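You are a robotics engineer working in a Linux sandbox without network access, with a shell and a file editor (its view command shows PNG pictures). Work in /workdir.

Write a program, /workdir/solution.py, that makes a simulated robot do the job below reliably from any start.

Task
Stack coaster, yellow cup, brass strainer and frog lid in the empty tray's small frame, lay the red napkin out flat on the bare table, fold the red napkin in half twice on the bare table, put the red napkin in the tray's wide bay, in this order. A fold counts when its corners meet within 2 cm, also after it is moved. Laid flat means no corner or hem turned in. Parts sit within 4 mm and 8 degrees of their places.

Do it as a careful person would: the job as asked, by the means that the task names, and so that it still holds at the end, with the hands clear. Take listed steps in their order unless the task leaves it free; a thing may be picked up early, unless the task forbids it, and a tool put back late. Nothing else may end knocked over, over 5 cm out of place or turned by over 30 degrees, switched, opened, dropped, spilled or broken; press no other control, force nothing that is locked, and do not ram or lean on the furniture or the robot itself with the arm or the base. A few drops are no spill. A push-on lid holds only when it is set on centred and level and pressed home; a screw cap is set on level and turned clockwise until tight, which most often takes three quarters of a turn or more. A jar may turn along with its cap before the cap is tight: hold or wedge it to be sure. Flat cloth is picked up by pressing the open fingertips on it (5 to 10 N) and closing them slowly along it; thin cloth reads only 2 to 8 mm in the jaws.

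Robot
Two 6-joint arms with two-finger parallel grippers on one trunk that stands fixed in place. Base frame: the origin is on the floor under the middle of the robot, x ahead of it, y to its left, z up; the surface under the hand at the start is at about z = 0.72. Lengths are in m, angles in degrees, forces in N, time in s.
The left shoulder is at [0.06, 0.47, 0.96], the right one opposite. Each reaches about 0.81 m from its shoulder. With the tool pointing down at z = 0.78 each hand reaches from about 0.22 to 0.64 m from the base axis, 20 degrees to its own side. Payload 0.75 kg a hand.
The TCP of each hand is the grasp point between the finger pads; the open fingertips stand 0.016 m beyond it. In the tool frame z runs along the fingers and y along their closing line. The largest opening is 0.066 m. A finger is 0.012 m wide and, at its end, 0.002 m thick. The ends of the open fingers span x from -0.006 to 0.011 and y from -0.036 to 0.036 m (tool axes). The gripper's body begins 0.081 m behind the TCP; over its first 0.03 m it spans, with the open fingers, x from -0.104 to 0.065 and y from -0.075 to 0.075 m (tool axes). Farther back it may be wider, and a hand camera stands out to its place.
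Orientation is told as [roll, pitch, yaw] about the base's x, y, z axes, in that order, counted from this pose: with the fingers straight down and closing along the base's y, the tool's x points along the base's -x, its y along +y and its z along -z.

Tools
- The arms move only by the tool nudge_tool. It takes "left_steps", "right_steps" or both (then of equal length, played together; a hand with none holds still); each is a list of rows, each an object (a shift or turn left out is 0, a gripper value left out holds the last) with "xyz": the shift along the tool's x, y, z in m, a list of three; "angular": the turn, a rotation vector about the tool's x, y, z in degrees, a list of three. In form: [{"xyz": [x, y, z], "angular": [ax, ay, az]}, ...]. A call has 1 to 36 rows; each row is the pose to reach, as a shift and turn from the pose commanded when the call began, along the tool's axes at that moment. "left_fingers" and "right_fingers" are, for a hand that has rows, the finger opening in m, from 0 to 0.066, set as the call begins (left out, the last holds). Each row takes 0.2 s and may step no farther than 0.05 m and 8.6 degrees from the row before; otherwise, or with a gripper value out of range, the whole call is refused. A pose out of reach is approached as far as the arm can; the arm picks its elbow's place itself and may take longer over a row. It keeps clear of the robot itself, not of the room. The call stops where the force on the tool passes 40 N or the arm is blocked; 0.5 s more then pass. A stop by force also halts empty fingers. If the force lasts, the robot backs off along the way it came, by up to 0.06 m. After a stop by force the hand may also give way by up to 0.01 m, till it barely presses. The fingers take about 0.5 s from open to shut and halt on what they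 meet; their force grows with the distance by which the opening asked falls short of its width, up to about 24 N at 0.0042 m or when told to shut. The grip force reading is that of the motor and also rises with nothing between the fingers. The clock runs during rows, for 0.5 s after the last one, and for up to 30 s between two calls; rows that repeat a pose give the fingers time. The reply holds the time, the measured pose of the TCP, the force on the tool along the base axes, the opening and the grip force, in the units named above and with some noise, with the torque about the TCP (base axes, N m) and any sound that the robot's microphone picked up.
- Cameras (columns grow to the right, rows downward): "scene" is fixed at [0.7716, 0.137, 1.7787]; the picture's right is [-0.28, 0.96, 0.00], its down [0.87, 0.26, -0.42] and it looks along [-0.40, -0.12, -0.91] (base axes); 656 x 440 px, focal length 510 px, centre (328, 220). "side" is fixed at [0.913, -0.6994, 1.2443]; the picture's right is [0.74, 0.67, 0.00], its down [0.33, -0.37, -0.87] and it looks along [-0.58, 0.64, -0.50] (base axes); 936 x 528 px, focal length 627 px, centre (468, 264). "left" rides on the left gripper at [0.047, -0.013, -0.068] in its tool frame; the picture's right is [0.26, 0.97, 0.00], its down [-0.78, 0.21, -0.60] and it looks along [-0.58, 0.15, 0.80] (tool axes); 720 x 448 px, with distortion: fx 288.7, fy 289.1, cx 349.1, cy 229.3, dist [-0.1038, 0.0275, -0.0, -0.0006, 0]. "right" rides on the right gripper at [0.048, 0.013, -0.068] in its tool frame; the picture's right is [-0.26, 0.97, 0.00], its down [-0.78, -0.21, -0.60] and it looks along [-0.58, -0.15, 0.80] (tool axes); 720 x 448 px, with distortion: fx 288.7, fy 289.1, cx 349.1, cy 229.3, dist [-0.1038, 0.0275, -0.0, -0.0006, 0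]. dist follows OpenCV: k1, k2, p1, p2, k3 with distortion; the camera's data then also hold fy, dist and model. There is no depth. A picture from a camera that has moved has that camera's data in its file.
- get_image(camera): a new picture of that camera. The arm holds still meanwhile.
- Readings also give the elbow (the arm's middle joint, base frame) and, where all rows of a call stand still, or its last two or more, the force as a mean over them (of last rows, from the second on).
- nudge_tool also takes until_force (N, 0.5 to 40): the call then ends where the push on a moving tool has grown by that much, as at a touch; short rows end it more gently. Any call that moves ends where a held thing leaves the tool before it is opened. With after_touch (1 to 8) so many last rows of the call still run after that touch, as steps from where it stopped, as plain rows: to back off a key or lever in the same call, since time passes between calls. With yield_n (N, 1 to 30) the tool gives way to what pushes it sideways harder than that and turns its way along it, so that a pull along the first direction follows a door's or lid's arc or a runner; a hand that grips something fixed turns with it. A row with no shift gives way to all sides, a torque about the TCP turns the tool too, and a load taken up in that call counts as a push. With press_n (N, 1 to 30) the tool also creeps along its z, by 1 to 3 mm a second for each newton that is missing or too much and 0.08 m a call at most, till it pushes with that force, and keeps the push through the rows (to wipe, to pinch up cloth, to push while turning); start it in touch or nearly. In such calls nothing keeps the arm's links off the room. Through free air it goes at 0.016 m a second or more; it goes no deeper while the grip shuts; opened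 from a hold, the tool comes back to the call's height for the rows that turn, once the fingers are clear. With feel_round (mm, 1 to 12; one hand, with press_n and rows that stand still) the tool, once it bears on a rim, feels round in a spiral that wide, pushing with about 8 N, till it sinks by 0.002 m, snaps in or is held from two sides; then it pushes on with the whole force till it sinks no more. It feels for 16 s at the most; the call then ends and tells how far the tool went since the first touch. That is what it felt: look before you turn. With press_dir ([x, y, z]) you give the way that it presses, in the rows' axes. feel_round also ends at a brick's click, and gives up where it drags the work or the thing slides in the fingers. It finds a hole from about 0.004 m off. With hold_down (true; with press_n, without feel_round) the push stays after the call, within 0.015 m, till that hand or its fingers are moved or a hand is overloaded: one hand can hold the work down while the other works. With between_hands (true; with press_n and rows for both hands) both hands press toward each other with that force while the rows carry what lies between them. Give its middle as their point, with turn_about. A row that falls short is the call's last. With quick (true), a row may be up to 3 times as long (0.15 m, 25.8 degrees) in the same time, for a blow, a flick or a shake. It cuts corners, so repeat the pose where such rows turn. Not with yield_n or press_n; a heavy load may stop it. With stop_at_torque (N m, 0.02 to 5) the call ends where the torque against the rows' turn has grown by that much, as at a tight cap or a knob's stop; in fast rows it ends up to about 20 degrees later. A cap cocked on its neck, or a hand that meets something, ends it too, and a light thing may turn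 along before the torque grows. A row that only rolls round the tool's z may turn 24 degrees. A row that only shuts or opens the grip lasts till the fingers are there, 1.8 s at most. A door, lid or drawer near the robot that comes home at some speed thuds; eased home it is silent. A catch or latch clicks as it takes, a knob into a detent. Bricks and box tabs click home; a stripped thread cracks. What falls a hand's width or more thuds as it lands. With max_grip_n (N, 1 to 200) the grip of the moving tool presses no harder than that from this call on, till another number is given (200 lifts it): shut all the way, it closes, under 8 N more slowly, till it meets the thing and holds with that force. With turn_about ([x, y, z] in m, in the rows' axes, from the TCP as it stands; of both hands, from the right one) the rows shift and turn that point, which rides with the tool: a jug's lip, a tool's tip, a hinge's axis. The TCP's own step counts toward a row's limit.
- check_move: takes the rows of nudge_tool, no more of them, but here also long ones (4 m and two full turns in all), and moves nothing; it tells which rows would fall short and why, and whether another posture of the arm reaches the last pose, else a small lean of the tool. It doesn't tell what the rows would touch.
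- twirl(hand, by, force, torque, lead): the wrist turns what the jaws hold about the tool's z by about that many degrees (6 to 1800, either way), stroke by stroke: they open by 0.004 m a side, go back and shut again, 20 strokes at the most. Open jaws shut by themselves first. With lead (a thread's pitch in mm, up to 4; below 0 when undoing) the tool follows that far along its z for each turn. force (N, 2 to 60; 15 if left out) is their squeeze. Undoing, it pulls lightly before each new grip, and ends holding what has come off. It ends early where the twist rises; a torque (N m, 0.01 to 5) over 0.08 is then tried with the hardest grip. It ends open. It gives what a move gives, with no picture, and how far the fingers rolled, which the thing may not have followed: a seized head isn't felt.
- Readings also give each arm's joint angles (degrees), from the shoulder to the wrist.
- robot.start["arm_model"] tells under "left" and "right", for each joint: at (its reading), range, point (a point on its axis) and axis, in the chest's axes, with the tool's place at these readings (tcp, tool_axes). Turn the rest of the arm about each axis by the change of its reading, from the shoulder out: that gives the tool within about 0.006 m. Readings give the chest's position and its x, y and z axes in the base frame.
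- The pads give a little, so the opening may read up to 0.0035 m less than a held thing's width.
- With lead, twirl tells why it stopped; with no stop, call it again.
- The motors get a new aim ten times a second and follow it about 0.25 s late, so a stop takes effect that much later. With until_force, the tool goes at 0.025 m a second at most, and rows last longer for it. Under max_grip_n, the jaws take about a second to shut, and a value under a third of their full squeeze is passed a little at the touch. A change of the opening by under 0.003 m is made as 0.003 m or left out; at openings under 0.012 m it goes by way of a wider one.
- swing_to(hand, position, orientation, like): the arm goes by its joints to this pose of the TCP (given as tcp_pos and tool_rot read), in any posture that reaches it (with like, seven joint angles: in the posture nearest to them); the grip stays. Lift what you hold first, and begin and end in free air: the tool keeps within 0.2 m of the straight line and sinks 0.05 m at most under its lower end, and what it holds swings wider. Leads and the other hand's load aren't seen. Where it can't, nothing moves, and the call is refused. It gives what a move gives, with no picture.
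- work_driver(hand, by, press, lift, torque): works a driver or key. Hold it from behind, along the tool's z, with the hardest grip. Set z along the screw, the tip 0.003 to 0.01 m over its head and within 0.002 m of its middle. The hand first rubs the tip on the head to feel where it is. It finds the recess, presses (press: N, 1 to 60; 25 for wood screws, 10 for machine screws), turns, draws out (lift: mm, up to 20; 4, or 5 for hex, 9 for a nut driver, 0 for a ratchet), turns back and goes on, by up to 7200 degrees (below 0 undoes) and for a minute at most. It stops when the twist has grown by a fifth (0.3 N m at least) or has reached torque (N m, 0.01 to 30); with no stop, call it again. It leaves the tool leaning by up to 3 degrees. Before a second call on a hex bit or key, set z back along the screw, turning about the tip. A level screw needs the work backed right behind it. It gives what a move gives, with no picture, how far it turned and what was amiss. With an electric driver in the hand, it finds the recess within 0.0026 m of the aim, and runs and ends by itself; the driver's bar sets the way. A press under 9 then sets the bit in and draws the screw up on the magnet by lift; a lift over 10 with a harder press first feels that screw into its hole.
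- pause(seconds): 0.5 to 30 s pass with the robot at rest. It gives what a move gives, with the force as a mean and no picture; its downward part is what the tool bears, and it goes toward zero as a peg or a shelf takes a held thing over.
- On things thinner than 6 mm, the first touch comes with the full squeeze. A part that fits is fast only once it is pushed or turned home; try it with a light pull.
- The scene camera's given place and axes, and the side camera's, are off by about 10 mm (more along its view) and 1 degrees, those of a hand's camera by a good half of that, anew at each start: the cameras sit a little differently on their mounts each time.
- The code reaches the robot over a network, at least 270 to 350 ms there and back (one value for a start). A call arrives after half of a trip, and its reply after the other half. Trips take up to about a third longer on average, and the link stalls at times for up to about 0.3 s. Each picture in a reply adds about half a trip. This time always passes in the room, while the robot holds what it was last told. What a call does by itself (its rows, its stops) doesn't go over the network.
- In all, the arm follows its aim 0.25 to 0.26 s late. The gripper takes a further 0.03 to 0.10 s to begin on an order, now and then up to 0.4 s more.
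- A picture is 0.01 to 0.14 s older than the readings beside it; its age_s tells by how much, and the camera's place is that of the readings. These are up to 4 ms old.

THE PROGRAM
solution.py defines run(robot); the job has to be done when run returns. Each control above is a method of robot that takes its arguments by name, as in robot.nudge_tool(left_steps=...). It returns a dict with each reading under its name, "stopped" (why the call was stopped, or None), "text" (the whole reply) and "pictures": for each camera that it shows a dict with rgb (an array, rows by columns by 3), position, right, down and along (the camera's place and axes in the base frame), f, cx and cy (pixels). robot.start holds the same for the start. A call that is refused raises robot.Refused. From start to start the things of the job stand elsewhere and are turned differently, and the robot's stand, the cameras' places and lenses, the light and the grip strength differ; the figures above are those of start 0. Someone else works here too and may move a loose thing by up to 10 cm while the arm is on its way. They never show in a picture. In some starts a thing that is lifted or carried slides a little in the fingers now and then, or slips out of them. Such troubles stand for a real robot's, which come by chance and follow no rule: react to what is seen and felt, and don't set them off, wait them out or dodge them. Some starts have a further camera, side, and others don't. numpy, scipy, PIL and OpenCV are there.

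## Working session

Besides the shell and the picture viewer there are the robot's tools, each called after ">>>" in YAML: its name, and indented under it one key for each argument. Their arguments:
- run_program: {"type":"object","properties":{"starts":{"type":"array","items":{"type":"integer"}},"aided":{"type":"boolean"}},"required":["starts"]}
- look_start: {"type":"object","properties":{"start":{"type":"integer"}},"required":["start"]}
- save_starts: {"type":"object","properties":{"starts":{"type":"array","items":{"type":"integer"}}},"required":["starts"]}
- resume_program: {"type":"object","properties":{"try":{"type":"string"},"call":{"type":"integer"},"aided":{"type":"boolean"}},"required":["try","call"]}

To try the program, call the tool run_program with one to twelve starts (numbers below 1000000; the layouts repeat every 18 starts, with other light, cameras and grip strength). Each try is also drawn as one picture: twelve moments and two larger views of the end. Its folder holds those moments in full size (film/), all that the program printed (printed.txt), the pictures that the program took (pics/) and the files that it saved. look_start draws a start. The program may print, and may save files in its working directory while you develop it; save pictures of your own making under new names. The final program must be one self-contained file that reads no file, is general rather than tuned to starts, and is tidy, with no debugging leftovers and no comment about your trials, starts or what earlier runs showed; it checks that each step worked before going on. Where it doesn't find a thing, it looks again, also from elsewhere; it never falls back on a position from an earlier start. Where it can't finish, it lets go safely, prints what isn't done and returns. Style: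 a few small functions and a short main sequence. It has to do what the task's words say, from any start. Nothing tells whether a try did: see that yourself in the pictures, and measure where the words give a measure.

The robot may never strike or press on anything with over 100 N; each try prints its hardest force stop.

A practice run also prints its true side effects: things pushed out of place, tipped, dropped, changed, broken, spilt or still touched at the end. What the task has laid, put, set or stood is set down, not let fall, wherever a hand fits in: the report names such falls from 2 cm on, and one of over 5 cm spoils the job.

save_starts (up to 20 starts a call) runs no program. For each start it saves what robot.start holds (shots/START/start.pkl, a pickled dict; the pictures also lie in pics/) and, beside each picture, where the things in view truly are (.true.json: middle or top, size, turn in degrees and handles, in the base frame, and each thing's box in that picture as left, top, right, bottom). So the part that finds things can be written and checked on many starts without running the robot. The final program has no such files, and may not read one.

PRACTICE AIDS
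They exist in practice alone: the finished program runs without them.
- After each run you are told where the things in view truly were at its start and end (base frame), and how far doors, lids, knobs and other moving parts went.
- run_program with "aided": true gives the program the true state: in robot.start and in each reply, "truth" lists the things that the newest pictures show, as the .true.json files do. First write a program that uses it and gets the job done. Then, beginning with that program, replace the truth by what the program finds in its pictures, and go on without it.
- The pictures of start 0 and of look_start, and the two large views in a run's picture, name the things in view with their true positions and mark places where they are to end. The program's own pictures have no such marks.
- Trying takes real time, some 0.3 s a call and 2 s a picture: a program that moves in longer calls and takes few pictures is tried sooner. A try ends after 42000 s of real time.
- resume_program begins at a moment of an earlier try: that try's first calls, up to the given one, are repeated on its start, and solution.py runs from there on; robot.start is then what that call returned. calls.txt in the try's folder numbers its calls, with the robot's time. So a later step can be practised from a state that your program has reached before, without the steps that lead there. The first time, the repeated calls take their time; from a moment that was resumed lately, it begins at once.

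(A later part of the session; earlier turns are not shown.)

```bash
cd /workdir && cat src/h_fold.py src/f_cloth.py src/i_main.py
```

```text
# ---------------------------------------------------------------- folding the napkin
# For each fold the hands pinch both ends of the middle line and lift the napkin by it. Then they draw it
# toward the robot and down, so that the two hanging halves come to lie on each other.
P = {}

RIDGE = (0.001, 20, 6, 3)    # how readily hands yield that hold such a line
# Stations of the two draws: distance from the end, height, and tilt of the hands.
FIRST_DRAW = [(.21, .15, 10), (.21, .125, 10), (.16, .095, 10), (.11, .08, 15), (.055, .055, 25), (0, .02, 35)]

# Where a hand pinches: between which corners, how far toward the second one and how far in from the rim;
# the lean that it likes; and by how much the cloth that it draws in from the two sides may differ.
Pinch = namedtuple("Pinch", "corners bias inset lean slack")


def radial(arm, point, line):
    """The heading along a line that points away from the arm's shoulder."""
    outward = heading(point - arm.shoulder)
    return outward + wrap(line - outward, 180)


def side_axes(corners, pinch):
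    """The directions along the side that is to be pinched, and out of the cloth there."""
    first, second = corners[list(pinch.corners)]
    along = unit(second - first)
    return along, np.cross(along, UP) * np.sign(np.cross(along, UP) @ (first - corners.mean(0)))


def side_ends(outlines, corners, pinch):
    """Both ends of the side that is to be pinched, each in the outline for its corner; None where hidden."""
    along, out = side_axes(corners, pinch)
    return [outlines[k].farthest(corners[k], way * along + .3 * out) for k, way in zip(pinch.corners, (-1, 1))]


def corner_outlines(rig, corners, line):
    """The napkin's outline at each corner, as the hand on that side sees it from above."""
    outlines = {}
    for pair in ((0, 1), (3, 2)):
        rig.travel({arm: aimed(at_height(corners[k], 0), radial(arm, corners.mean(0), line), 0, .09)
                    for arm, k in zip(rig.arms, pair)}, over=.07, grip=.06)
        for arm, k in zip(rig.arms, pair):
            outlines[k] = Outline(rig.look(arm), .6 * corners[k] + .4 * corners.mean(0), .14)
    return outlines


def side_middle(outlines, corners, pinch):
    """The point that is to be pinched, or None if the rim is not where it was."""
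    (along, out), ends = side_axes(corners, pinch), side_ends(outlines, corners, pinch)
    if any(end is None for end in ends):
        return None
    middle = np.mean(ends, 0) + along * pinch.bias
    rim = np.vstack([outlines[k].rim[outlines[k].real] for k in pinch.corners]) - middle
    rim = rim[(np.abs(rim @ along) < .03) & (np.abs(rim @ out) < .035)]
    DBG('ends', *pinch.corners, ends, middle, along, out, rim)
    return at_height(middle + out * (np.median(rim @ out) - pinch.inset), .002) if len(rim) > 30 else None


def edge_pose(point, yaw, lean):
    """A hand with the lowest part of its fingertips on a point."""
    return hand_pose(point, yaw, lean) @ frame(position=[-.0025 - .0085 * np.clip(lean / 8, -1, 1), 0, 0])


def line_grips(rig, points, pinches, width):
    """Both hands' poses on two points: in reach, clear of each other and leaning about as they would like."""
    leans, line = np.arange(-50, 51, 5), heading(points[0] - points[1])
    picks = np.indices((len(leans), len(leans))).reshape(2, -1)
    poses = {arm: np.array([edge_pose(point, radial(arm, np.mean(points, 0), line), lean) for lean in leans])[pick]
             for arm, point, pick in zip(rig.arms, points, picks)}
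    strain = rig.room.strain(poses, {arm: width for arm in rig.arms}).max(1)
    best = np.argmin(((leans[picks].T - [pinch.lean for pinch in pinches]) ** 2).sum(1) / 1e6 + strain)
    DBG('grips', leans[picks[:, best]], strain[best], points)
    return {arm: poses[arm][best] for arm in poses} if strain[best] < Room.MARGIN else None


def bear_down(rig, shifts, force, grip=None):
    """Presses the hands on the table while their fingertips swing along it, about the point where the arm gives."""
    swings = {arm: np.r_[shift[:2], 0, np.cross(shift, UP) / .28] for arm, shift in shifts.items()}
    down = -unit(sum(arm.pose[2, :3] for arm in shifts))
    rig.send({arm: [arm.row(nudged(arm.sent, swing * share)) for share in (.5, 1, 1)] for arm, swing in swings.items()},
             grip, {"press_n": force, "press_dir": down.tolist()})


def land(rig, arm, goal, force):
    """Presses the open fingertips on the cloth, again and again until they are centred on the goal."""
    aim, inward = goal, unit((arm.shoulder - goal[:3, 3]) * [1, 1, 0])
    for attempt in range(4):
        for height in (.05, .03)[not attempt:]:
            rig.move(lifted({arm: aim}, height))
        rig.move({arm: aim}, speed=0.04, free=False)
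        bear_down(rig, {arm: inward * force * P.get('k', .0007)}, force)
        miss = (arm.tip - goal[:3, 3]) * [1, 1, 0]
        DBG('land', arm, goal)
        if abs(miss @ goal[:3, 1]) < .0015 and norm(miss) < .004:
            break
        aim = shifted(aim, -miss)


def iron(rig, arm, goal):
    """Presses the cloth flat between the places where the fingers are to pinch it."""
    for width in (.026, .004):
        rig.move(lifted({arm: goal}, .025), grip=width)
        rig.move({arm: goal}, speed=0.04, free=False)
        rig.press(arm, 10, 3)
        rig.move(lifted({arm: goal}, .04))


def pinch_line(rig, goals, width, force, ironed):
    """Shuts both hands on the cloth at once, so that one ridge rises between them."""
    rig.travel(lifted(goals, .04), over=.06, give=RIDGE, grip=width, max_grip_n=200)
    for arm in ironed:
        iron(rig, arm, goals[arm])
        rig.move(lifted({arm: goals[arm]}, .04), grip=width)
    DBG('before', goals, width)
    for arm in sorted(goals, key=lambda arm: goals[arm][0, 3]):
        land(rig, arm, goals[arm], force)
    DBG('stage', goals, width)
    for narrower in np.arange(width - .008, .015, -.0079):
        bear_down(rig, {arm: (goals[arm][:3, 3] - arm.tip) * P.get('gain', .8) for arm in goals}, force, narrower)
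        DBG('stage', goals, width)
    rig.stay(rig.arms, grip=0)


def uneven(rig, before, goals, pinches, width):
    """The hands that hold no cloth, or have not drawn it in alike from both sides."""
    corners, view, arms = before.corners(), rig.look(), []
    after = [Outline(view, corner, .07) for corner in corners]
    for arm, pinch in zip(rig.arms, pinches):
        along, drift = side_axes(corners, pinch)[0], arm.tip - goals[arm][:3, 3]
        ends = zip(side_ends([before] * 4, corners, pinch), side_ends(after, corners, pinch), (1, -1))
        drawn = [way * (now_ - then - drift) @ along for then, now_, way in ends if then is not None and now_ is not None]
        DBG('drawn', arm, drawn)
        even = drawn and np.ptp(drawn) < pinch.slack and abs(np.mean(drawn) + .004 - width / 2) < .0065
        arms += [] if even and has_cloth(arm) else [arm]
    return arms


def pinch_middle(rig, pinches, width, force, ironed=()):
    """Pinches the napkin's middle line; lets go and begins again while the pinch is uneven."""
    for attempt in range(4):
        outline = overview(rig)
        corners = outline.corners()
        outlines = corner_outlines(rig, corners, heading(side_axes(corners, pinches[0])[1]))
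        points = [side_middle(outlines, corners, pinch) for pinch in pinches]
        goals = all(point is not None for point in points) and line_grips(rig, points, pinches, width + .008)
        if goals:
            pinch_line(rig, goals, width, force, ironed)
            ironed = uneven(rig, outline, goals, pinches, width)
            if not ironed or (attempt == 3 and has_cloth(*rig.arms)):
                return True
            bear_down(rig, {arm: 0 * UP for arm in rig.arms}, force, width)
            let_go(rig, rig.arms, width)
    return False


def carried(held, place, yaw, tilt):
    """The hands that hold a line, moved so that it lies at a place across a heading, and tilted toward that."""
    left, right = (pose[:3, 3] for pose in held.values())
    motion = level(place, yaw) @ np.linalg.inv(level(at_height((left + right) / 2, 0), heading(left - right) - 90))
    return {arm: tilted(motion @ pose, yaw, tilt) for arm, pose in held.items()}


def draw_stations(held, end, way):
    return [carried(held, end + [ahead, 0, height], 0, tilt) for ahead, height, tilt in way]


def easiest_end(rig, held, way, ends):
    """Of these ends of a draw, each with a cost, the one for which the hands have to turn aside least."""
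    def cost(option):
        stations = fill(draw_stations(held, option[1], way), 0.04, 12)
        eased, strain = rig.ease(stations, RIDGE)
        twist = max(norm(gap(planned[arm], poses[arm])[1][::2]) for planned, poses in zip(stations, eased) for arm in held)
        return option[0] + 15 * strain + .2 * twist

    return min(ends, key=cost)[1]


def draw_down(rig, way, ends, pull=0.0):
    """Lifts the pinched line, pulls it taut, draws the napkin down toward the robot and lets go."""
    line = rig.left.tip - rig.right.tip
    held = {arm: shifted(arm.pose, unit(line) * pull * side) for arm, side in zip(rig.arms, (1, -1))}
    (ahead, height, tilt), yaw, end = way[0], wrap(heading(line) - 90), easiest_end(rig, held, way, ends)
    first, last = at_height(rig.right.tip + line / 2, height), end + [ahead, 0, height]
    rig.steer(lifted(held, .03), give=RIDGE, speed=0.08)
    rig.steer(lifted(held, height - .005), give=RIDGE, speed=0.08)
    rig.steer(*[carried(held, first + (last - first) * share ** 2, yaw * (1 - share), tilt * share)
                for share in (.25, .5, .75, 1)], give=RIDGE, speed=0.1)
    DBG('over', end)
    rig.steer(*draw_stations(held, end, way[1:]), give=RIDGE, speed=0.06)
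    DBG('down', end)
    rig.stay(rig.arms, grip=.025)
    rig.steer({arm: shifted(arm.pose, [-.012, 0, .03]) for arm in rig.arms}, speed=0.05)
    rig.steer(lifted(now(rig.arms), .05), give=FREE)


def ends_near(room, x, y, half):
    """Points where a draw of this half width can end, each with its distance from the best place."""
    x = max(room.edge + .016, x)
    low, high = lane(room, x, half)
    return [(abs(aside - y) + ahead, at_height([x + ahead, aside], 0))
            for aside in np.linspace(max(low, -.1), max(min(high, .07), low), 13) for ahead in (0, .02)]


def fold_once(rig):
    """Folds the flat napkin in half, to one side of the robot's middle."""
    if not pinch_middle(rig, [Pinch(corners, P.get('b1', -.002), .012, 15, .009) for corners in ((0, 3), (1, 2))], .04, 8):
        return False
    ends = ends_near(rig.room, .33, P.get('y1', .045), SIDE / 2 + .012)
    draw_down(rig, FIRST_DRAW, ends, .007)
    return overview(rig).fills(.283, .143, .018)


# ---------------------------------------------------------------- seeing and gripping the napkin

SIDE = 0.268                 # length of a hem as it lies
HOLD = 0.121                 # half the distance between two hands that hold a hem by its corners


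class Outline:
    """The napkin's outline in a square area of a picture, taken to lie at a height over the table."""

    def __init__(self, view, middle, half, height=0.003):
        cell = max(0.0007, half / 280)
        points = grid(middle[:2] - half, middle[:2] + half, cell, height)
        tints, seen = view.from_above(points)
        red = ndimage.binary_opening(seen & (tints[..., 0] - tints[..., 1] > (.2 if isinstance(view.mount, Arm) else .4)))
        rims = cv2.findContours(red.astype(np.uint8), cv2.RETR_EXTERNAL, cv2.CHAIN_APPROX_NONE)[0]
        rim = max(rims, key=cv2.contourArea, default=np.zeros((1, 1, 2), np.int32))
        column, row = rim[:, 0].T
        run = np.r_[0, np.cumsum(norm(np.diff(points[row, column], axis=0)))]
        even = np.searchsorted(run, np.arange(0, run[-1] + 1e-6, 0.001)).clip(0, len(run) - 1)
        self.rim = points[row, column][even]
        self.real = ndimage.binary_erosion(seen, iterations=4)[row, column][even]
        self.area = cv2.contourArea(rim) * cell ** 2
        inside = cv2.fillPoly(np.zeros(red.shape, np.uint8), [rim], 1)
        self.middle = points[inside > 0].mean(0)
        self.inner = points[::4, ::4][ndimage.distance_transform_edt(inside)[::4, ::4] * cell > .026]

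    def tips(self, span=22, widest=125):
        """Its corners anticlockwise, each a point and the heading into the cloth, as judged over span mm of rim."""
        back, ahead = (unit(np.roll(self.rim, step, 0) - self.rim) for step in (span, -span))
        sharp = np.where(np.cross(ahead, back)[:, 2] > 0, dot(back, ahead), -1) + 1e-9 * np.arange(len(back))
        peaks = (sharp == ndimage.maximum_filter1d(sharp, 2 * span, mode="wrap")) & (sharp > np.cos(np.radians(widest)))
        found = []
        for index in np.flatnonzero(peaks & ndimage.minimum_filter1d(self.real, span, mode="wrap")):
            near, inward = np.take(self.rim, index + np.arange(-6, 7), 0, mode="wrap"), back[index] + ahead[index]
            found.append((near[np.argmin(near @ inward)], heading(inward)))
        return found

    def tip_near(self, point, within, **options):
        """The corner that is nearest to a point, or None."""
        near = [tip for tip in self.tips(**options) if norm((tip[0] - point)[:2]) < within]
        return min(near, key=lambda tip: norm((tip[0] - point)[:2]), default=None)

    def farthest(self, corner, way):
        """The point of the rim near a corner that lies farthest along a way; None if that is out of sight."""
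        near = norm((self.rim - corner)[:, :2]) < .045
        index = np.argmax(self.rim @ way + near)
        return self.rim[index] if near[index] and self.real[index] else None

    def squared(self, corner, ways):
        """Where the two outermost edges near a corner would meet, given the ways out across them; None if hidden."""
        tip = self.farthest(corner, ways.sum(0))
        if tip is None:
            return None
        beyond = (self.rim[self.real & (norm(self.rim - tip) < .03)] - tip) @ ways.T
        return at_height(tip + beyond.max(0) @ ways, 0)

    def fills(self, length, width, slack):
        """Whether it is about a rectangle of this size."""
        size = sorted(cv2.minAreaRect(self.rim[:, :2].astype(np.float32))[1])
        return np.allclose(size, [width, length], atol=slack) and self.area > (.92 - 6 * slack) * size[0] * size[1]

    def corners(self):
        """Its outermost points near left, near right, far right and far left."""
        yaw = wrap(cv2.minAreaRect(self.rim[:, :2].astype(np.float32))[2], 90)
        return np.array([self.rim[np.argmax(self.rim @ toward(yaw + 135 + 90 * k))] for k in range(4)])


def overview(rig, height=0.003):
    """The napkin's outline in the scene picture."""
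    return Outline(look_over(rig), np.array([rig.room.edge + .2, TRAY.place[1] - .3]), 0.5, height)


def pinch_pose(tip, inward, bite, yaw, lean):
    """The fingertips on the table either side of a corner, reaching in from its tip as far as the bite."""
    pose = hand_pose([0, 0, 0], yaw, lean)
    end = apply(pose, np.outer(np.linspace(-.006, .011, 18), [1, 0, 0]))
    low = end[:, 2].min()
    return shifted(pose, at_height(tip + toward(inward) * (bite - max(end[end[:, 2] < low + .003] @ toward(inward))), -low))


def stance(rig, arm, tip, inward, width=0.05, bite=0.023, lean=10, outward=False):
    """What the easiest pinch of a corner costs, and its pose as a function of the corner's place."""
    options = [(2 * abs(turn_) + abs(tilt - lean), inward + 180 * outward + turn_, tilt)
               for turn_ in range(-30, 31, 5) for tilt in range(-20, 51, 5)]
    poses = np.array([pinch_pose(tip, inward, bite, yaw, tilt) for _, yaw, tilt in options])
    over = rig.room.arm_strain(arm, poses, width)[1].max(1)
    brink = poses[:, 0, 3] - np.abs(poses[:, 0, 1]) * width / 2 < rig.room.edge
    costs = np.array([cost for cost, *_ in options]) + 3000 * np.maximum(over + .003, 0) + NO_WAY * (brink | (over > .005))
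    return costs.min(), lambda place: pinch_pose(place, inward, bite, *options[costs.argmin()][1:])


def cheapest(rig, arm, options, width):
    """Of these poses, each with a cost, the best one that the arm can take."""
    over = rig.room.arm_strain(arm, np.array([pose for _, pose in options]), width)[1].max(1)
    return options[np.argmin([cost for cost, _ in options] + 1e4 * np.maximum(over + .008, 0))][1]


def has_cloth(*arms):
    return all(.0006 < arm.width < .012 for arm in arms)


def close_ups(rig, corners, width):
    """Looks at a corner with each hand, and returns where they truly are; None if one is not there."""
    rig.travel({arm: aimed(at_height(tip, 0), yaw, -5, .08) for arm, (tip, yaw) in corners.items()}, over=.1, grip=width)
    found = {arm: Outline(rig.look(arm), tip, .07).tip_near(tip, .03) for arm, (tip, _) in corners.items()}
    return found if all(found.values()) else None


def sweep(rig, goals, width):
    """Sets the open fingertips on the table and shuts them on the cloth between them."""
    rig.steer(lifted(goals, .03), give=(0.003, 10, 10, 5), grip=width, max_grip_n=200)
    rig.lower(goals, hover=.014, within=.002)
    for arm in goals:
        rig.press(arm, 6, 3)
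        arm.floor = np.clip(arm.tip[2] - goals[arm][2, 3] + .001, -.005, .002)
        for force in (6, 4, 3):
            if arm.width > .012:
                rig.press(arm, force, 2, grip=0)
    return has_cloth(*goals)


def pinch_corners(rig, corners):
    """Takes a corner of a single layer in each hand."""
    found = close_ups(rig, {arm: (tip, heading(stance(rig, arm, tip, inward)[1](tip)[:3, 1]) - 90)
                            for arm, (tip, inward) in corners.items()}, 0.05)
    if found is None:
        return False
    plans = {arm: stance(rig, arm, found[arm][0], corners[arm][1]) for arm in found}
    return all(cost < NO_WAY for cost, _ in plans.values()) and sweep(
        rig, {arm: pose(found[arm][0]) for arm, (_, pose) in plans.items()}, 0.05)


def let_go(rig, arms, width=0.045):
    rig.stay(arms, grip=width)
    rig.steer(lifted(now(arms), .05), give=FREE, speed=0.08)


def hem(rig, site, ahead, height, lean=10):
    """Both hands holding a hem by its corners, ahead of a point and at a height."""
    return {arm: hand_pose(site + [ahead, HOLD * side, height + arm.floor], -45 * side, lean)
            for arm, side in zip(rig.arms, (1, -1))}


# ---------------------------------------------------------------- the job

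def withdraw(rig):
    """Sets down whatever the hands still hold, and takes them clear."""
    for arm in rig.arms:
        if .0006 < arm.width < .059:
            floor = rig.room.top_near(arm.tip, .03) + .003
            rig.move({arm: shifted(arm.pose, UP * min(0, floor - arm.tip[2]))}, speed=0.04, free=False, until_force=10)
            rig.stay([arm], grip=OPEN)
            rig.move(lifted(now([arm]), .06), speed=0.06)
    park(rig)


def run(robot):
    rig = Rig(robot)
    steps = {"find the things": survey,
             **{f"stack the {part.name}": partial(stack, part=part) for part in PARTS},
             "lay out and fold the napkin": fold_napkin,
             "put the napkin in the tray": stow}
    try:
        for name in list(steps):
            steps[name](rig)
            del steps[name]
    except Trouble as trouble:
        print(f"Not done: {'; '.join(steps)}. Reason: {trouble}.")
        with suppress(Trouble):
            withdraw(rig)
```

```bash
cd /workdir && cat src/a_base.py src/b1_room.py src/b2_robot.py
```

```text
"""Stacks a guest tea set in its tray, then lays out, folds and stows the napkin.

The scene camera finds things and checks each step; the hand cameras calibrate the arms
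and measure close up. A hand's pose is that of the point between its fingertips.
Lengths are in metres and angles in degrees unless a comment says otherwise.
"""
import copy
from collections import namedtuple
from contextlib import suppress
from functools import partial
from itertools import product

import cv2
import numpy as np
from scipy import ndimage
from scipy.optimize import least_squares
from scipy.spatial.transform import Rotation

TABLE = 0.72                 # height of the table top
TIP = 0.016                  # fingertips beyond the TCP
OPEN = 0.066                 # largest finger opening
UP = np.array([0.0, 0.0, 1.0])


class Trouble(Exception):
    """A step that could not be done."""


# ---------------------------------------------------------------- geometry

def turn(vector):
    """Rotation matrix of a rotation vector in radians."""
    return cv2.Rodrigues(np.asarray(vector, float))[0]


def frame(rotation=np.eye(3), position=(0, 0, 0)):
    pose = np.eye(4)
    pose[:3, :3], pose[:3, 3] = rotation, position
    return pose


def level(position, yaw=0.0):
    return frame(turn(UP * np.radians(yaw)), position)


def hand_pose(tip, yaw=0.0, lean=0.0):
    """Fingers down, closing across the heading yaw and leaning toward it."""
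    return level(tip, yaw) @ frame(turn([0, -np.radians(lean), 0]) @ np.diag([-1.0, 1, -1]))


def aimed(target, yaw, lean, away):
    """A hand pose at a distance from the target, which then shows clear of the fingers in its camera."""
    return hand_pose(target, yaw, lean) @ frame(position=[0.3 * away - 0.014, 0, -away])


def shifted(pose, by):
    return frame(position=by) @ pose


def nudged(pose, change):
    """The pose after a shift and a turn (radians) about its own origin."""
    return frame(turn(change[3:]) @ pose[:3, :3], pose[:3, 3] + change[:3])


def tilted(pose, yaw, tilt):
    """The hand with its fingers swung toward a heading."""
    return nudged(pose, np.r_[0, 0, 0, -toward(yaw + 90) * np.radians(tilt)])


def apply(pose, points):
    return np.asarray(points) @ pose[:3, :3].T + pose[:3, 3]


def gap(a, b):
    """Shift and rotation vector (radians) from pose a to pose b, in base axes."""
    return b[:3, 3] - a[:3, 3], Rotation.from_matrix(b[:3, :3] @ a[:3, :3].T).as_rotvec()


def between(a, b, share):
    shift, spin = gap(a, b)
    return frame(turn(spin * share) @ a[:3, :3], a[:3, 3] + shift * share)


def norm(v):
    return np.linalg.norm(v, axis=-1)


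def dot(a, b):
    return np.sum(a * b, axis=-1)


def unit(v):
    return v / (norm(v)[..., None] + 1e-12)


def heading(v):
    return np.degrees(np.arctan2(v[1], v[0]))


def toward(yaw):
    return np.array([np.cos(np.radians(yaw)), np.sin(np.radians(yaw)), 0.0])


def wrap(angle, period=360):
    return (angle + period / 2) % period - period / 2


def at_height(point, height):
    return np.array([point[0], point[1], TABLE + height])


# ---------------------------------------------------------------- keeping clear

def hand_balls():
    """Balls that enclose a hand, fingers first: x, y, z and radius in its frame, and the side it opens to."""
    fingers = [(0, side * r / 2, -back, r, side) for back, r in ((.03, .009), (.055, .015), (.08, .021))
               for side in (-1, 1)]
    rail = [(x, y, -.11, .017, 0) for x in (-.015, .015) for y in (-.06, -.03, 0, .03, .06)]
    camera = [(x, y, -.093, .016, 0) for x in (.04, .053) for y in (-.012, .012)]
    rest = [(-.05, 0, -.125, .025, 0), (-.085, 0, -.125, .028, 0), (-.085, 0, -.15, .025, 0),
            (0, 0, -.15, .04, 0), (0, 0, -.19, .04, 0)]
    return np.array(fingers + rail + camera + rest)


class Room:
    """What the arms must keep clear of, and how far poses fail to."""

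    BALLS = hand_balls()
    RADII = np.r_[BALLS[:, 3], [.04] * 5]
    MARGIN = 0.007

    def __init__(self):
        self.boxes, self.edge = {}, None
        self.put("platform", [-.04, 0, .81], [.218, .62, .05])

    def put(self, name, middle, half, yaw=0.0):
        self.boxes[name] = (level(middle, yaw), np.array(half))

    def top_near(self, point, radius):
        """The height of the tallest thing on the table within a radius of a point."""
        return max([TABLE] + [pose[2, 3] + half[2] for pose, half in self.boxes.values() if norm(
            np.maximum(np.abs((point - pose[:3, 3]) @ pose[:3, :2]) - half[:2], 0)) <= radius])

    def bare(self, points, margin):
        """Whether all points lie on the bare table, with a margin to its edge and to the things on it."""
        return all(point[0] > self.edge + margin and self.top_near(point, margin) == TABLE for point in points)

    def arm_strain(self, arm, poses, width):
        """For a stack of poses: the centres of the arm's balls, and by how much each limit is passed."""
        elbow, wrist, angles = arm.posture(poses)
        local = self.BALLS[:, :3] + np.outer(self.BALLS[:, 4], [0, width / 2, 0])
        hand = np.einsum("nij,kj->nki", poses[:, :3, :3], local) + poses[:, None, :3, 3]
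        balls = np.hstack([hand, wrist[:, None] + (elbow - wrist)[:, None] * np.linspace(0, 1, 5)[:, None]])
        span = norm(wrist - arm.shoulder)[:, None]
        down, aside = angles[:, 1:2] * np.cos(np.radians(angles[:, :1])), angles[:, 1:2] * np.sin(np.radians(angles[:, :1]))
        over = [span - 0.57, 0.2 - span, (np.abs(angles[:, 1:]) - [118, 162]) / 500, (29 - down - np.hypot(aside, 10)) / 500,
                (TABLE + self.MARGIN + self.RADII - balls[..., 2])[:, 6:]]
        for pose, half in self.boxes.values():
            beyond = np.abs((balls - pose[:3, 3]) @ pose[:3, :3]) - half
            over.append(self.RADII + self.MARGIN - norm(np.maximum(beyond, 0)) - np.minimum(beyond.max(-1), 0))
        return balls, np.hstack(over)

    def strain(self, poses, widths):
        """By how much each limit is passed, for stacks of poses of one or both arms."""
        parts = [self.arm_strain(arm, poses[arm], widths[arm]) for arm in poses]
        over = [part[1] for part in parts]
        if len(parts) == 2:
            apart = norm(parts[0][0][:, :, None] - parts[1][0][:, None]) - self.RADII - self.RADII[:, None]
            over.append((3 * self.MARGIN - apart.min(-1)) / 2)
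        return np.maximum(np.hstack(over), 0)

    def ease(self, goals, widths, give, change=None):
        """Poses near the goals that pass no limit, the change that leads to them and the strain left.

        give tells, for each arm that may yield, how readily it does: the shift, then the turns
        about its heading, its closing line and the vertical.
        """
        scale = np.concatenate([np.r_[[g[0]] * 3, np.radians(g[1:])] for g in give.values()])
        last = np.zeros(len(scale)) if change is None else change
        change, probes = last, np.vstack([np.zeros(len(scale)), np.eye(len(scale)) * 0.01])

        def varied(changes):
            poses = {arm: np.repeat(goal[None], len(changes), 0) for arm, goal in goals.items()}
            for arm, part in zip(give, np.split(changes * scale, len(give), 1)):
                axes = level([0, 0, 0], heading(goals[arm][:3, 1]) - 90)[:3, :3]
                tilt, spin = (Rotation.from_rotvec(part[:, 3:] * share @ axes.T) for share in ([1, 1, 0], [0, 0, 1]))
                poses[arm][:, :3, :3] = (spin * tilt).as_matrix() @ goals[arm][:3, :3]
                poses[arm][:, :3, 3] += part[:, :3]
            return poses

        for count in range(30):
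            over = self.strain(varied(change + probes), widths) / 0.001
            slope = (over[1:] - over[0]) / 0.01
            step = np.linalg.solve(slope @ slope.T + np.eye(len(scale)), -slope @ over[0] - change + 0.5 * last)
            if norm(step) < 0.01:
                break
            change = change + step / max(1, norm(step) / (0.5 * 0.85 ** count))
        poses = varied(change[None])
        return {arm: poses[arm][0] for arm in give}, change, self.strain(poses, widths).max()


# ---------------------------------------------------------------- the robot

# How readily a hand yields, as Room.ease takes it.
FREE = (0.01, 15, 15, 15)    # empty, in the air
HELD = (0, 15, 20, 15)       # with cloth in its fingers
LEVEL = (0, 0, 15, 4)        # both fingertips at one height


class Arm:
    """Kinematics of one arm, with its lag and the errors that its readings do not show."""

    JOINTS = [0, 1, 3, 4, 5, 6]
    # Spread of the errors: joint zeros (radians), base shift, camera shift and turn.
    SPREAD = np.array([.012, .008, .008, .04, .04, .05] + [.006] * 3 + [.004] * 3 + [.008] * 3)
    # How far friction lets each joint trail its command.
    PLAY = np.radians([.15, .65, .42, .1, .12, .1])

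    def __init__(self, side, start):
        model, chest = start["arm_model"][side], np.array(start["chest position"])
        self.side = side
        self.zero = np.radians(model["at"])[self.JOINTS]
        self.limits = np.radians(model["range"])[self.JOINTS]
        self.points = np.array(model["point"])[self.JOINTS] + chest
        self.axes = unit(np.array(model["axis"])[self.JOINTS])
        tool = Rotation.from_matrix(np.array(model["tool_axes"]).T).as_matrix()
        self.tool = frame(tool, model["tcp"] + chest) @ frame(position=UP * TIP)
        self.shoulder = self.points[1]
        self.error, self.wood = np.zeros(len(self.SPREAD)), None
        self.floor = 0.0             # how high the fingertips seem to be when they touch the table
        self.note(start)
        self.play = np.zeros(6)
        self.take_stock()

    def note(self, reply):
        angles = Rotation.from_euler("xyz", reply[self.side + "_tool_rot"], degrees=True)
        tcp = frame(angles.as_matrix() @ np.diag([-1.0, 1, -1]), reply[self.side + "_tcp_pos"])
        self.read = tcp @ frame(position=UP * TIP)
        self.joints = self.solve(self.read, np.radians(reply[self.side + "_joint angles"])[self.JOINTS])[0]
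        self.width = reply[self.side + "_grip_width"]

    def take_stock(self):
        """Counts what the hand has missed so far as done, so that the next move makes up for it."""
        self.sent = self.chain(self.joints + self.play)[0]

    def chain(self, joints):
        """The hand's pose, and a point and the axis of each joint."""
        pose, points, axes = np.eye(4), [], []
        for point, axis, angle in zip(self.points, self.axes, joints - self.zero):
            points.append(apply(pose, point))
            axes.append(pose[:3, :3] @ axis)
            spin = turn(axis * angle)
            pose = pose @ frame(spin, point - spin @ point)
        return pose @ self.tool, np.array(points), np.array(axes)

    def solve(self, pose, joints):
        """Joint angles near the given ones for a pose, and how far they miss it."""
        for _ in range(25):
            now, points, axes = self.chain(joints)
            miss = np.concatenate(gap(now, pose))
            if norm(miss) < 2e-5:
                break
            slope = np.hstack([np.cross(axes, now[:3, 3] - points), axes]).T
            step = slope.T @ np.linalg.solve(slope @ slope.T + 1e-4 * np.eye(6), miss)
            joints = np.clip(joints + step / max(1, 2 * norm(step)), *self.limits.T)
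        return joints, norm(miss)

    def posture(self, poses):
        """For a stack of hand poses: elbows, wrists, and the wrist's swing, bend and roll in degrees."""
        fingers = poses[:, :3, 2]
        wrist = poses[:, :3, 3] - 0.216 * fingers
        span = norm(wrist - self.shoulder)[:, None]
        out = (wrist - self.shoulder) / span
        hinge = unit(np.cross(UP, out))
        along = (span ** 2 + 0.306 ** 2 - 0.3 ** 2) / (2 * span)
        elbow = self.shoulder + out * along + np.cross(out, hinge) * np.sqrt(np.maximum(0.306 ** 2 - along ** 2, 0))
        fore = unit(wrist - elbow)
        axis = unit(np.cross(fore, fingers))
        swing, roll, flat = (np.arctan2(dot(np.cross(a, b), about), dot(a, b)) for a, b, about in (
            (hinge, axis, fore), (axis, poses[:, :3, 1], fingers), (hinge, poses[:, :3, 1], fingers)))
        bend = np.arccos(np.clip(dot(fore, fingers), -1, 1))
        return elbow, wrist, np.degrees([swing, bend, flat + wrap(roll - flat, 2 * np.pi)]).T

    def halfway(self, a, b):
        """A pose between two, on the way round that the wrist can roll."""
        outward = np.array([heading(pose[:3, 3] - self.shoulder) for pose in (a, b)])
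        first, last = outward + wrap([heading(pose[:3, 1]) - 90 for pose in (a, b)] - outward)
        half = np.r_[0, 0, 0, UP * np.radians(last - first) / 2]
        return between(nudged(a, half), nudged(b, -half), 0.5)

    def true_pose(self, joints, error):
        return shifted(self.chain(joints + error[:6])[0], error[6:9])

    @property
    def pose(self):
        return self.true_pose(self.joints, self.error)

    @property
    def tip(self):
        return self.pose[:3, 3]

    def pressing(self, force):
        """The options that make a call press straight down."""
        return {"press_n": force, "press_dir": (-self.pose[2, :3]).tolist()}

    def outline(self):
        """Centres and radii of balls that cover the whole arm."""
        elbow, wrist, _ = self.posture(self.pose[None])
        links = np.vstack([np.linspace(wrist[0], elbow[0], 12), np.linspace(elbow[0], self.shoulder, 10)])
        hand = Room.BALLS[:, :3] + np.outer(Room.BALLS[:, 4], [0, self.width / 2, 0])
        tips = [(0, side * self.width / 2, -back) for side in (-1, 1) for back in (.005, .017, .042)]
        return (np.vstack([apply(self.pose, np.vstack([hand, tips])), links]),
                np.r_[Room.BALLS[:, 3], [.005, .007, .012] * 2, [.03] * 12, [.045] * 10])

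    def lead(self, poses):
        """Commands that take the hand truly through the poses, each with the joints' share of play."""
        joints, anchor, play, last, out = self.joints, self.joints, self.play, self.sent, []
        for pose in poses:
            joints = self.solve(shifted(pose, -self.error[6:9]), joints + self.error[:6])[0] - self.error[:6]
            moved = np.abs(joints - anchor) > 0.001
            play = np.where(moved, self.PLAY * np.sign(joints - anchor), play)
            anchor = np.where(moved, joints, anchor)
            command = self.chain(anchor + play)[0]
            shift, spin = gap(last, command)
            last = between(last, command, 1 / max(1, norm(shift) / 0.046, norm(spin) / 0.11))
            out.append((last, play))
        return out

    def row(self, command):
        """The step from the last command to this one, as nudge_tool takes it."""
        step = frame(position=UP * TIP) @ np.linalg.inv(self.sent) @ command @ frame(position=-UP * TIP)
        return {"xyz": step[:3, 3].tolist(),
                "angular": Rotation.from_matrix(step[:3, :3]).as_rotvec(degrees=True).tolist()}


class Rig:
    """Both arms and the cameras."""

    def __init__(self, robot):
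        self.robot = robot
        self.left, self.right = Arm("left", robot.start), Arm("right", robot.start)
        self.arms = (self.left, self.right)
        self.room, self.stand = Room(), Stand()

    def look(self, arm=None):
        """A new picture from a hand's camera, or else from the scene camera."""
        mount = arm or self.stand
        picture = self.robot.get_image(camera=mount.side)["pictures"][mount.side]
        return View(picture, mount, [other for other in self.arms if other is not arm])

    def ease(self, stations, give, grip=None, alone=False):
        """The stations, changed so as to keep clear and in reach, and the worst strain that is left."""
        eased, change, worst = [], None, 0.0
        widths = {arm: arm.width if grip is None or arm not in stations[0] else grip for arm in self.arms}
        for goals in stations:
            others = {} if alone else now(self.arms)
            poses, change, strain = self.room.ease({**others, **goals}, widths, {arm: give for arm in goals}, change)
            eased.append(poses)
            worst = max(worst, strain)
        return eased, worst

    def steer(self, *stations, give=HELD, **options):
        """A move on which the hands turn aside as far as they must, and pass by a station that stops them."""
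        way = fill([now(stations[0]), *stations], 0.04, 12)
        way, strain = self.ease(way, give, options.get("grip"))
        if strain > Room.MARGIN:
            raise Trouble("no clear way for the arms")
        for attempt in range(3):
            if self.move(*way, **options):
                return True
            reached = np.argmin([sum(norm(arm.tip - goal[:3, 3]) for arm, goal in goals.items()) for goals in way])
            way = way[reached + 2:] or way[-1:]
        return False

    def travel(self, goals, over=0.13, give=FREE, speed=0.17, **options):
        """Takes the hands up to a height over the table, across and down to their goals."""
        def raised(pose):
            return shifted(pose, UP * max(0, TABLE + over - pose[2, 3]))

        first, last = ({arm: raised(poses[arm]) for arm in goals} for poses in (now(goals), goals))
        halfway = {arm: arm.halfway(first[arm], last[arm]) for arm in goals}
        return self.steer(first, halfway, last, goals, give=give, speed=speed, **options)

    def move(self, *stations, speed=0.14, grip=None, free=True, **options):
        """Takes the hands through stations, each a pose for every moving arm. True unless stopped.

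        What a free move misses, the next one makes up for; not so where a touch may hold it back.
        """
        arms = list(stations[0])
        dense = fill([now(arms), *stations], 0.2 * speed, 5.0)
        plans = {arm: arm.lead([station[arm] for station in dense]) for arm in arms}
        for first in range(0, len(dense), 27):
            part = {arm: plan[first:first + 27] for arm, plan in plans.items()}
            if not self.send({arm: [arm.row(pose) for pose, _ in plan] for arm, plan in part.items()}, grip, options):
                return False
            for arm, plan in part.items():
                arm.sent, arm.play = plan[-1]
        for arm in arms:
            if free:
                arm.take_stock()
        return True

    def send(self, rows, grip, options):
        call = dict(options)
        for arm in rows:
            call[arm.side + "_steps"] = rows[arm]
            if grip is not None:
                call[arm.side + "_fingers"] = float(grip)
        try:
            reply = self.robot.nudge_tool(**call)
        except self.robot.Refused as refusal:
            raise Trouble(f"a move was refused ({refusal})")
        short = bool(reply["stopped"]) or "out of reach" in reply["text"]
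        for arm in self.arms:
            arm.note(reply)
            if reply["stopped"] or (arm in rows and (short or "press_n" in options)):
                arm.take_stock()
        return not short

    def lower(self, goals, hover=0.005, within=0.0012, point=(0, 0, 0)):
        """Stops over the goals to correct what a point of the hand misses, then goes down. False if held up."""
        def off(arm):
            return norm(apply(arm.pose - goals[arm], point)[:2]) > within

        if not self.move(lifted(goals, hover), speed=0.045):
            return False
        for _ in range(4):
            if arms := list(filter(off, goals)):
                self.move({arm: shifted(goals[arm], UP * (arm.tip[2] - goals[arm][2, 3] - .0005)) for arm in arms})
        return self.move(goals, speed=0.02, free=False) and all(arm.tip[2] < goals[arm][2, 3] + .004 for arm in goals)

    def stay(self, arms, rows=1, grip=None, **options):
        self.send({arm: [{"xyz": [0, 0, 0]}] * rows for arm in arms}, grip, options)

    def press(self, arm, force, rows, grip=None, **options):
        self.stay([arm], rows, grip, **arm.pressing(force), **options)


def now(arms):
    return {arm: arm.pose for arm in arms}


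def lifted(poses, height):
    return {arm: shifted(pose, UP * height) for arm, pose in poses.items()}


def fill(stations, shift, spin):
    """The stations after the first, with more between them so that no step exceeds shift or spin."""
    dense = []
    for last, goals in zip(stations, stations[1:]):
        gaps = [gap(last[arm], goals[arm]) for arm in goals]
        count = max(1, int(np.ceil(max(max(norm(s) / shift, np.degrees(norm(r)) / spin) for s, r in gaps))))
        dense += [{arm: between(last[arm], goals[arm], (k + 1) / count) for arm in goals} for k in range(count)]
    return dense
```

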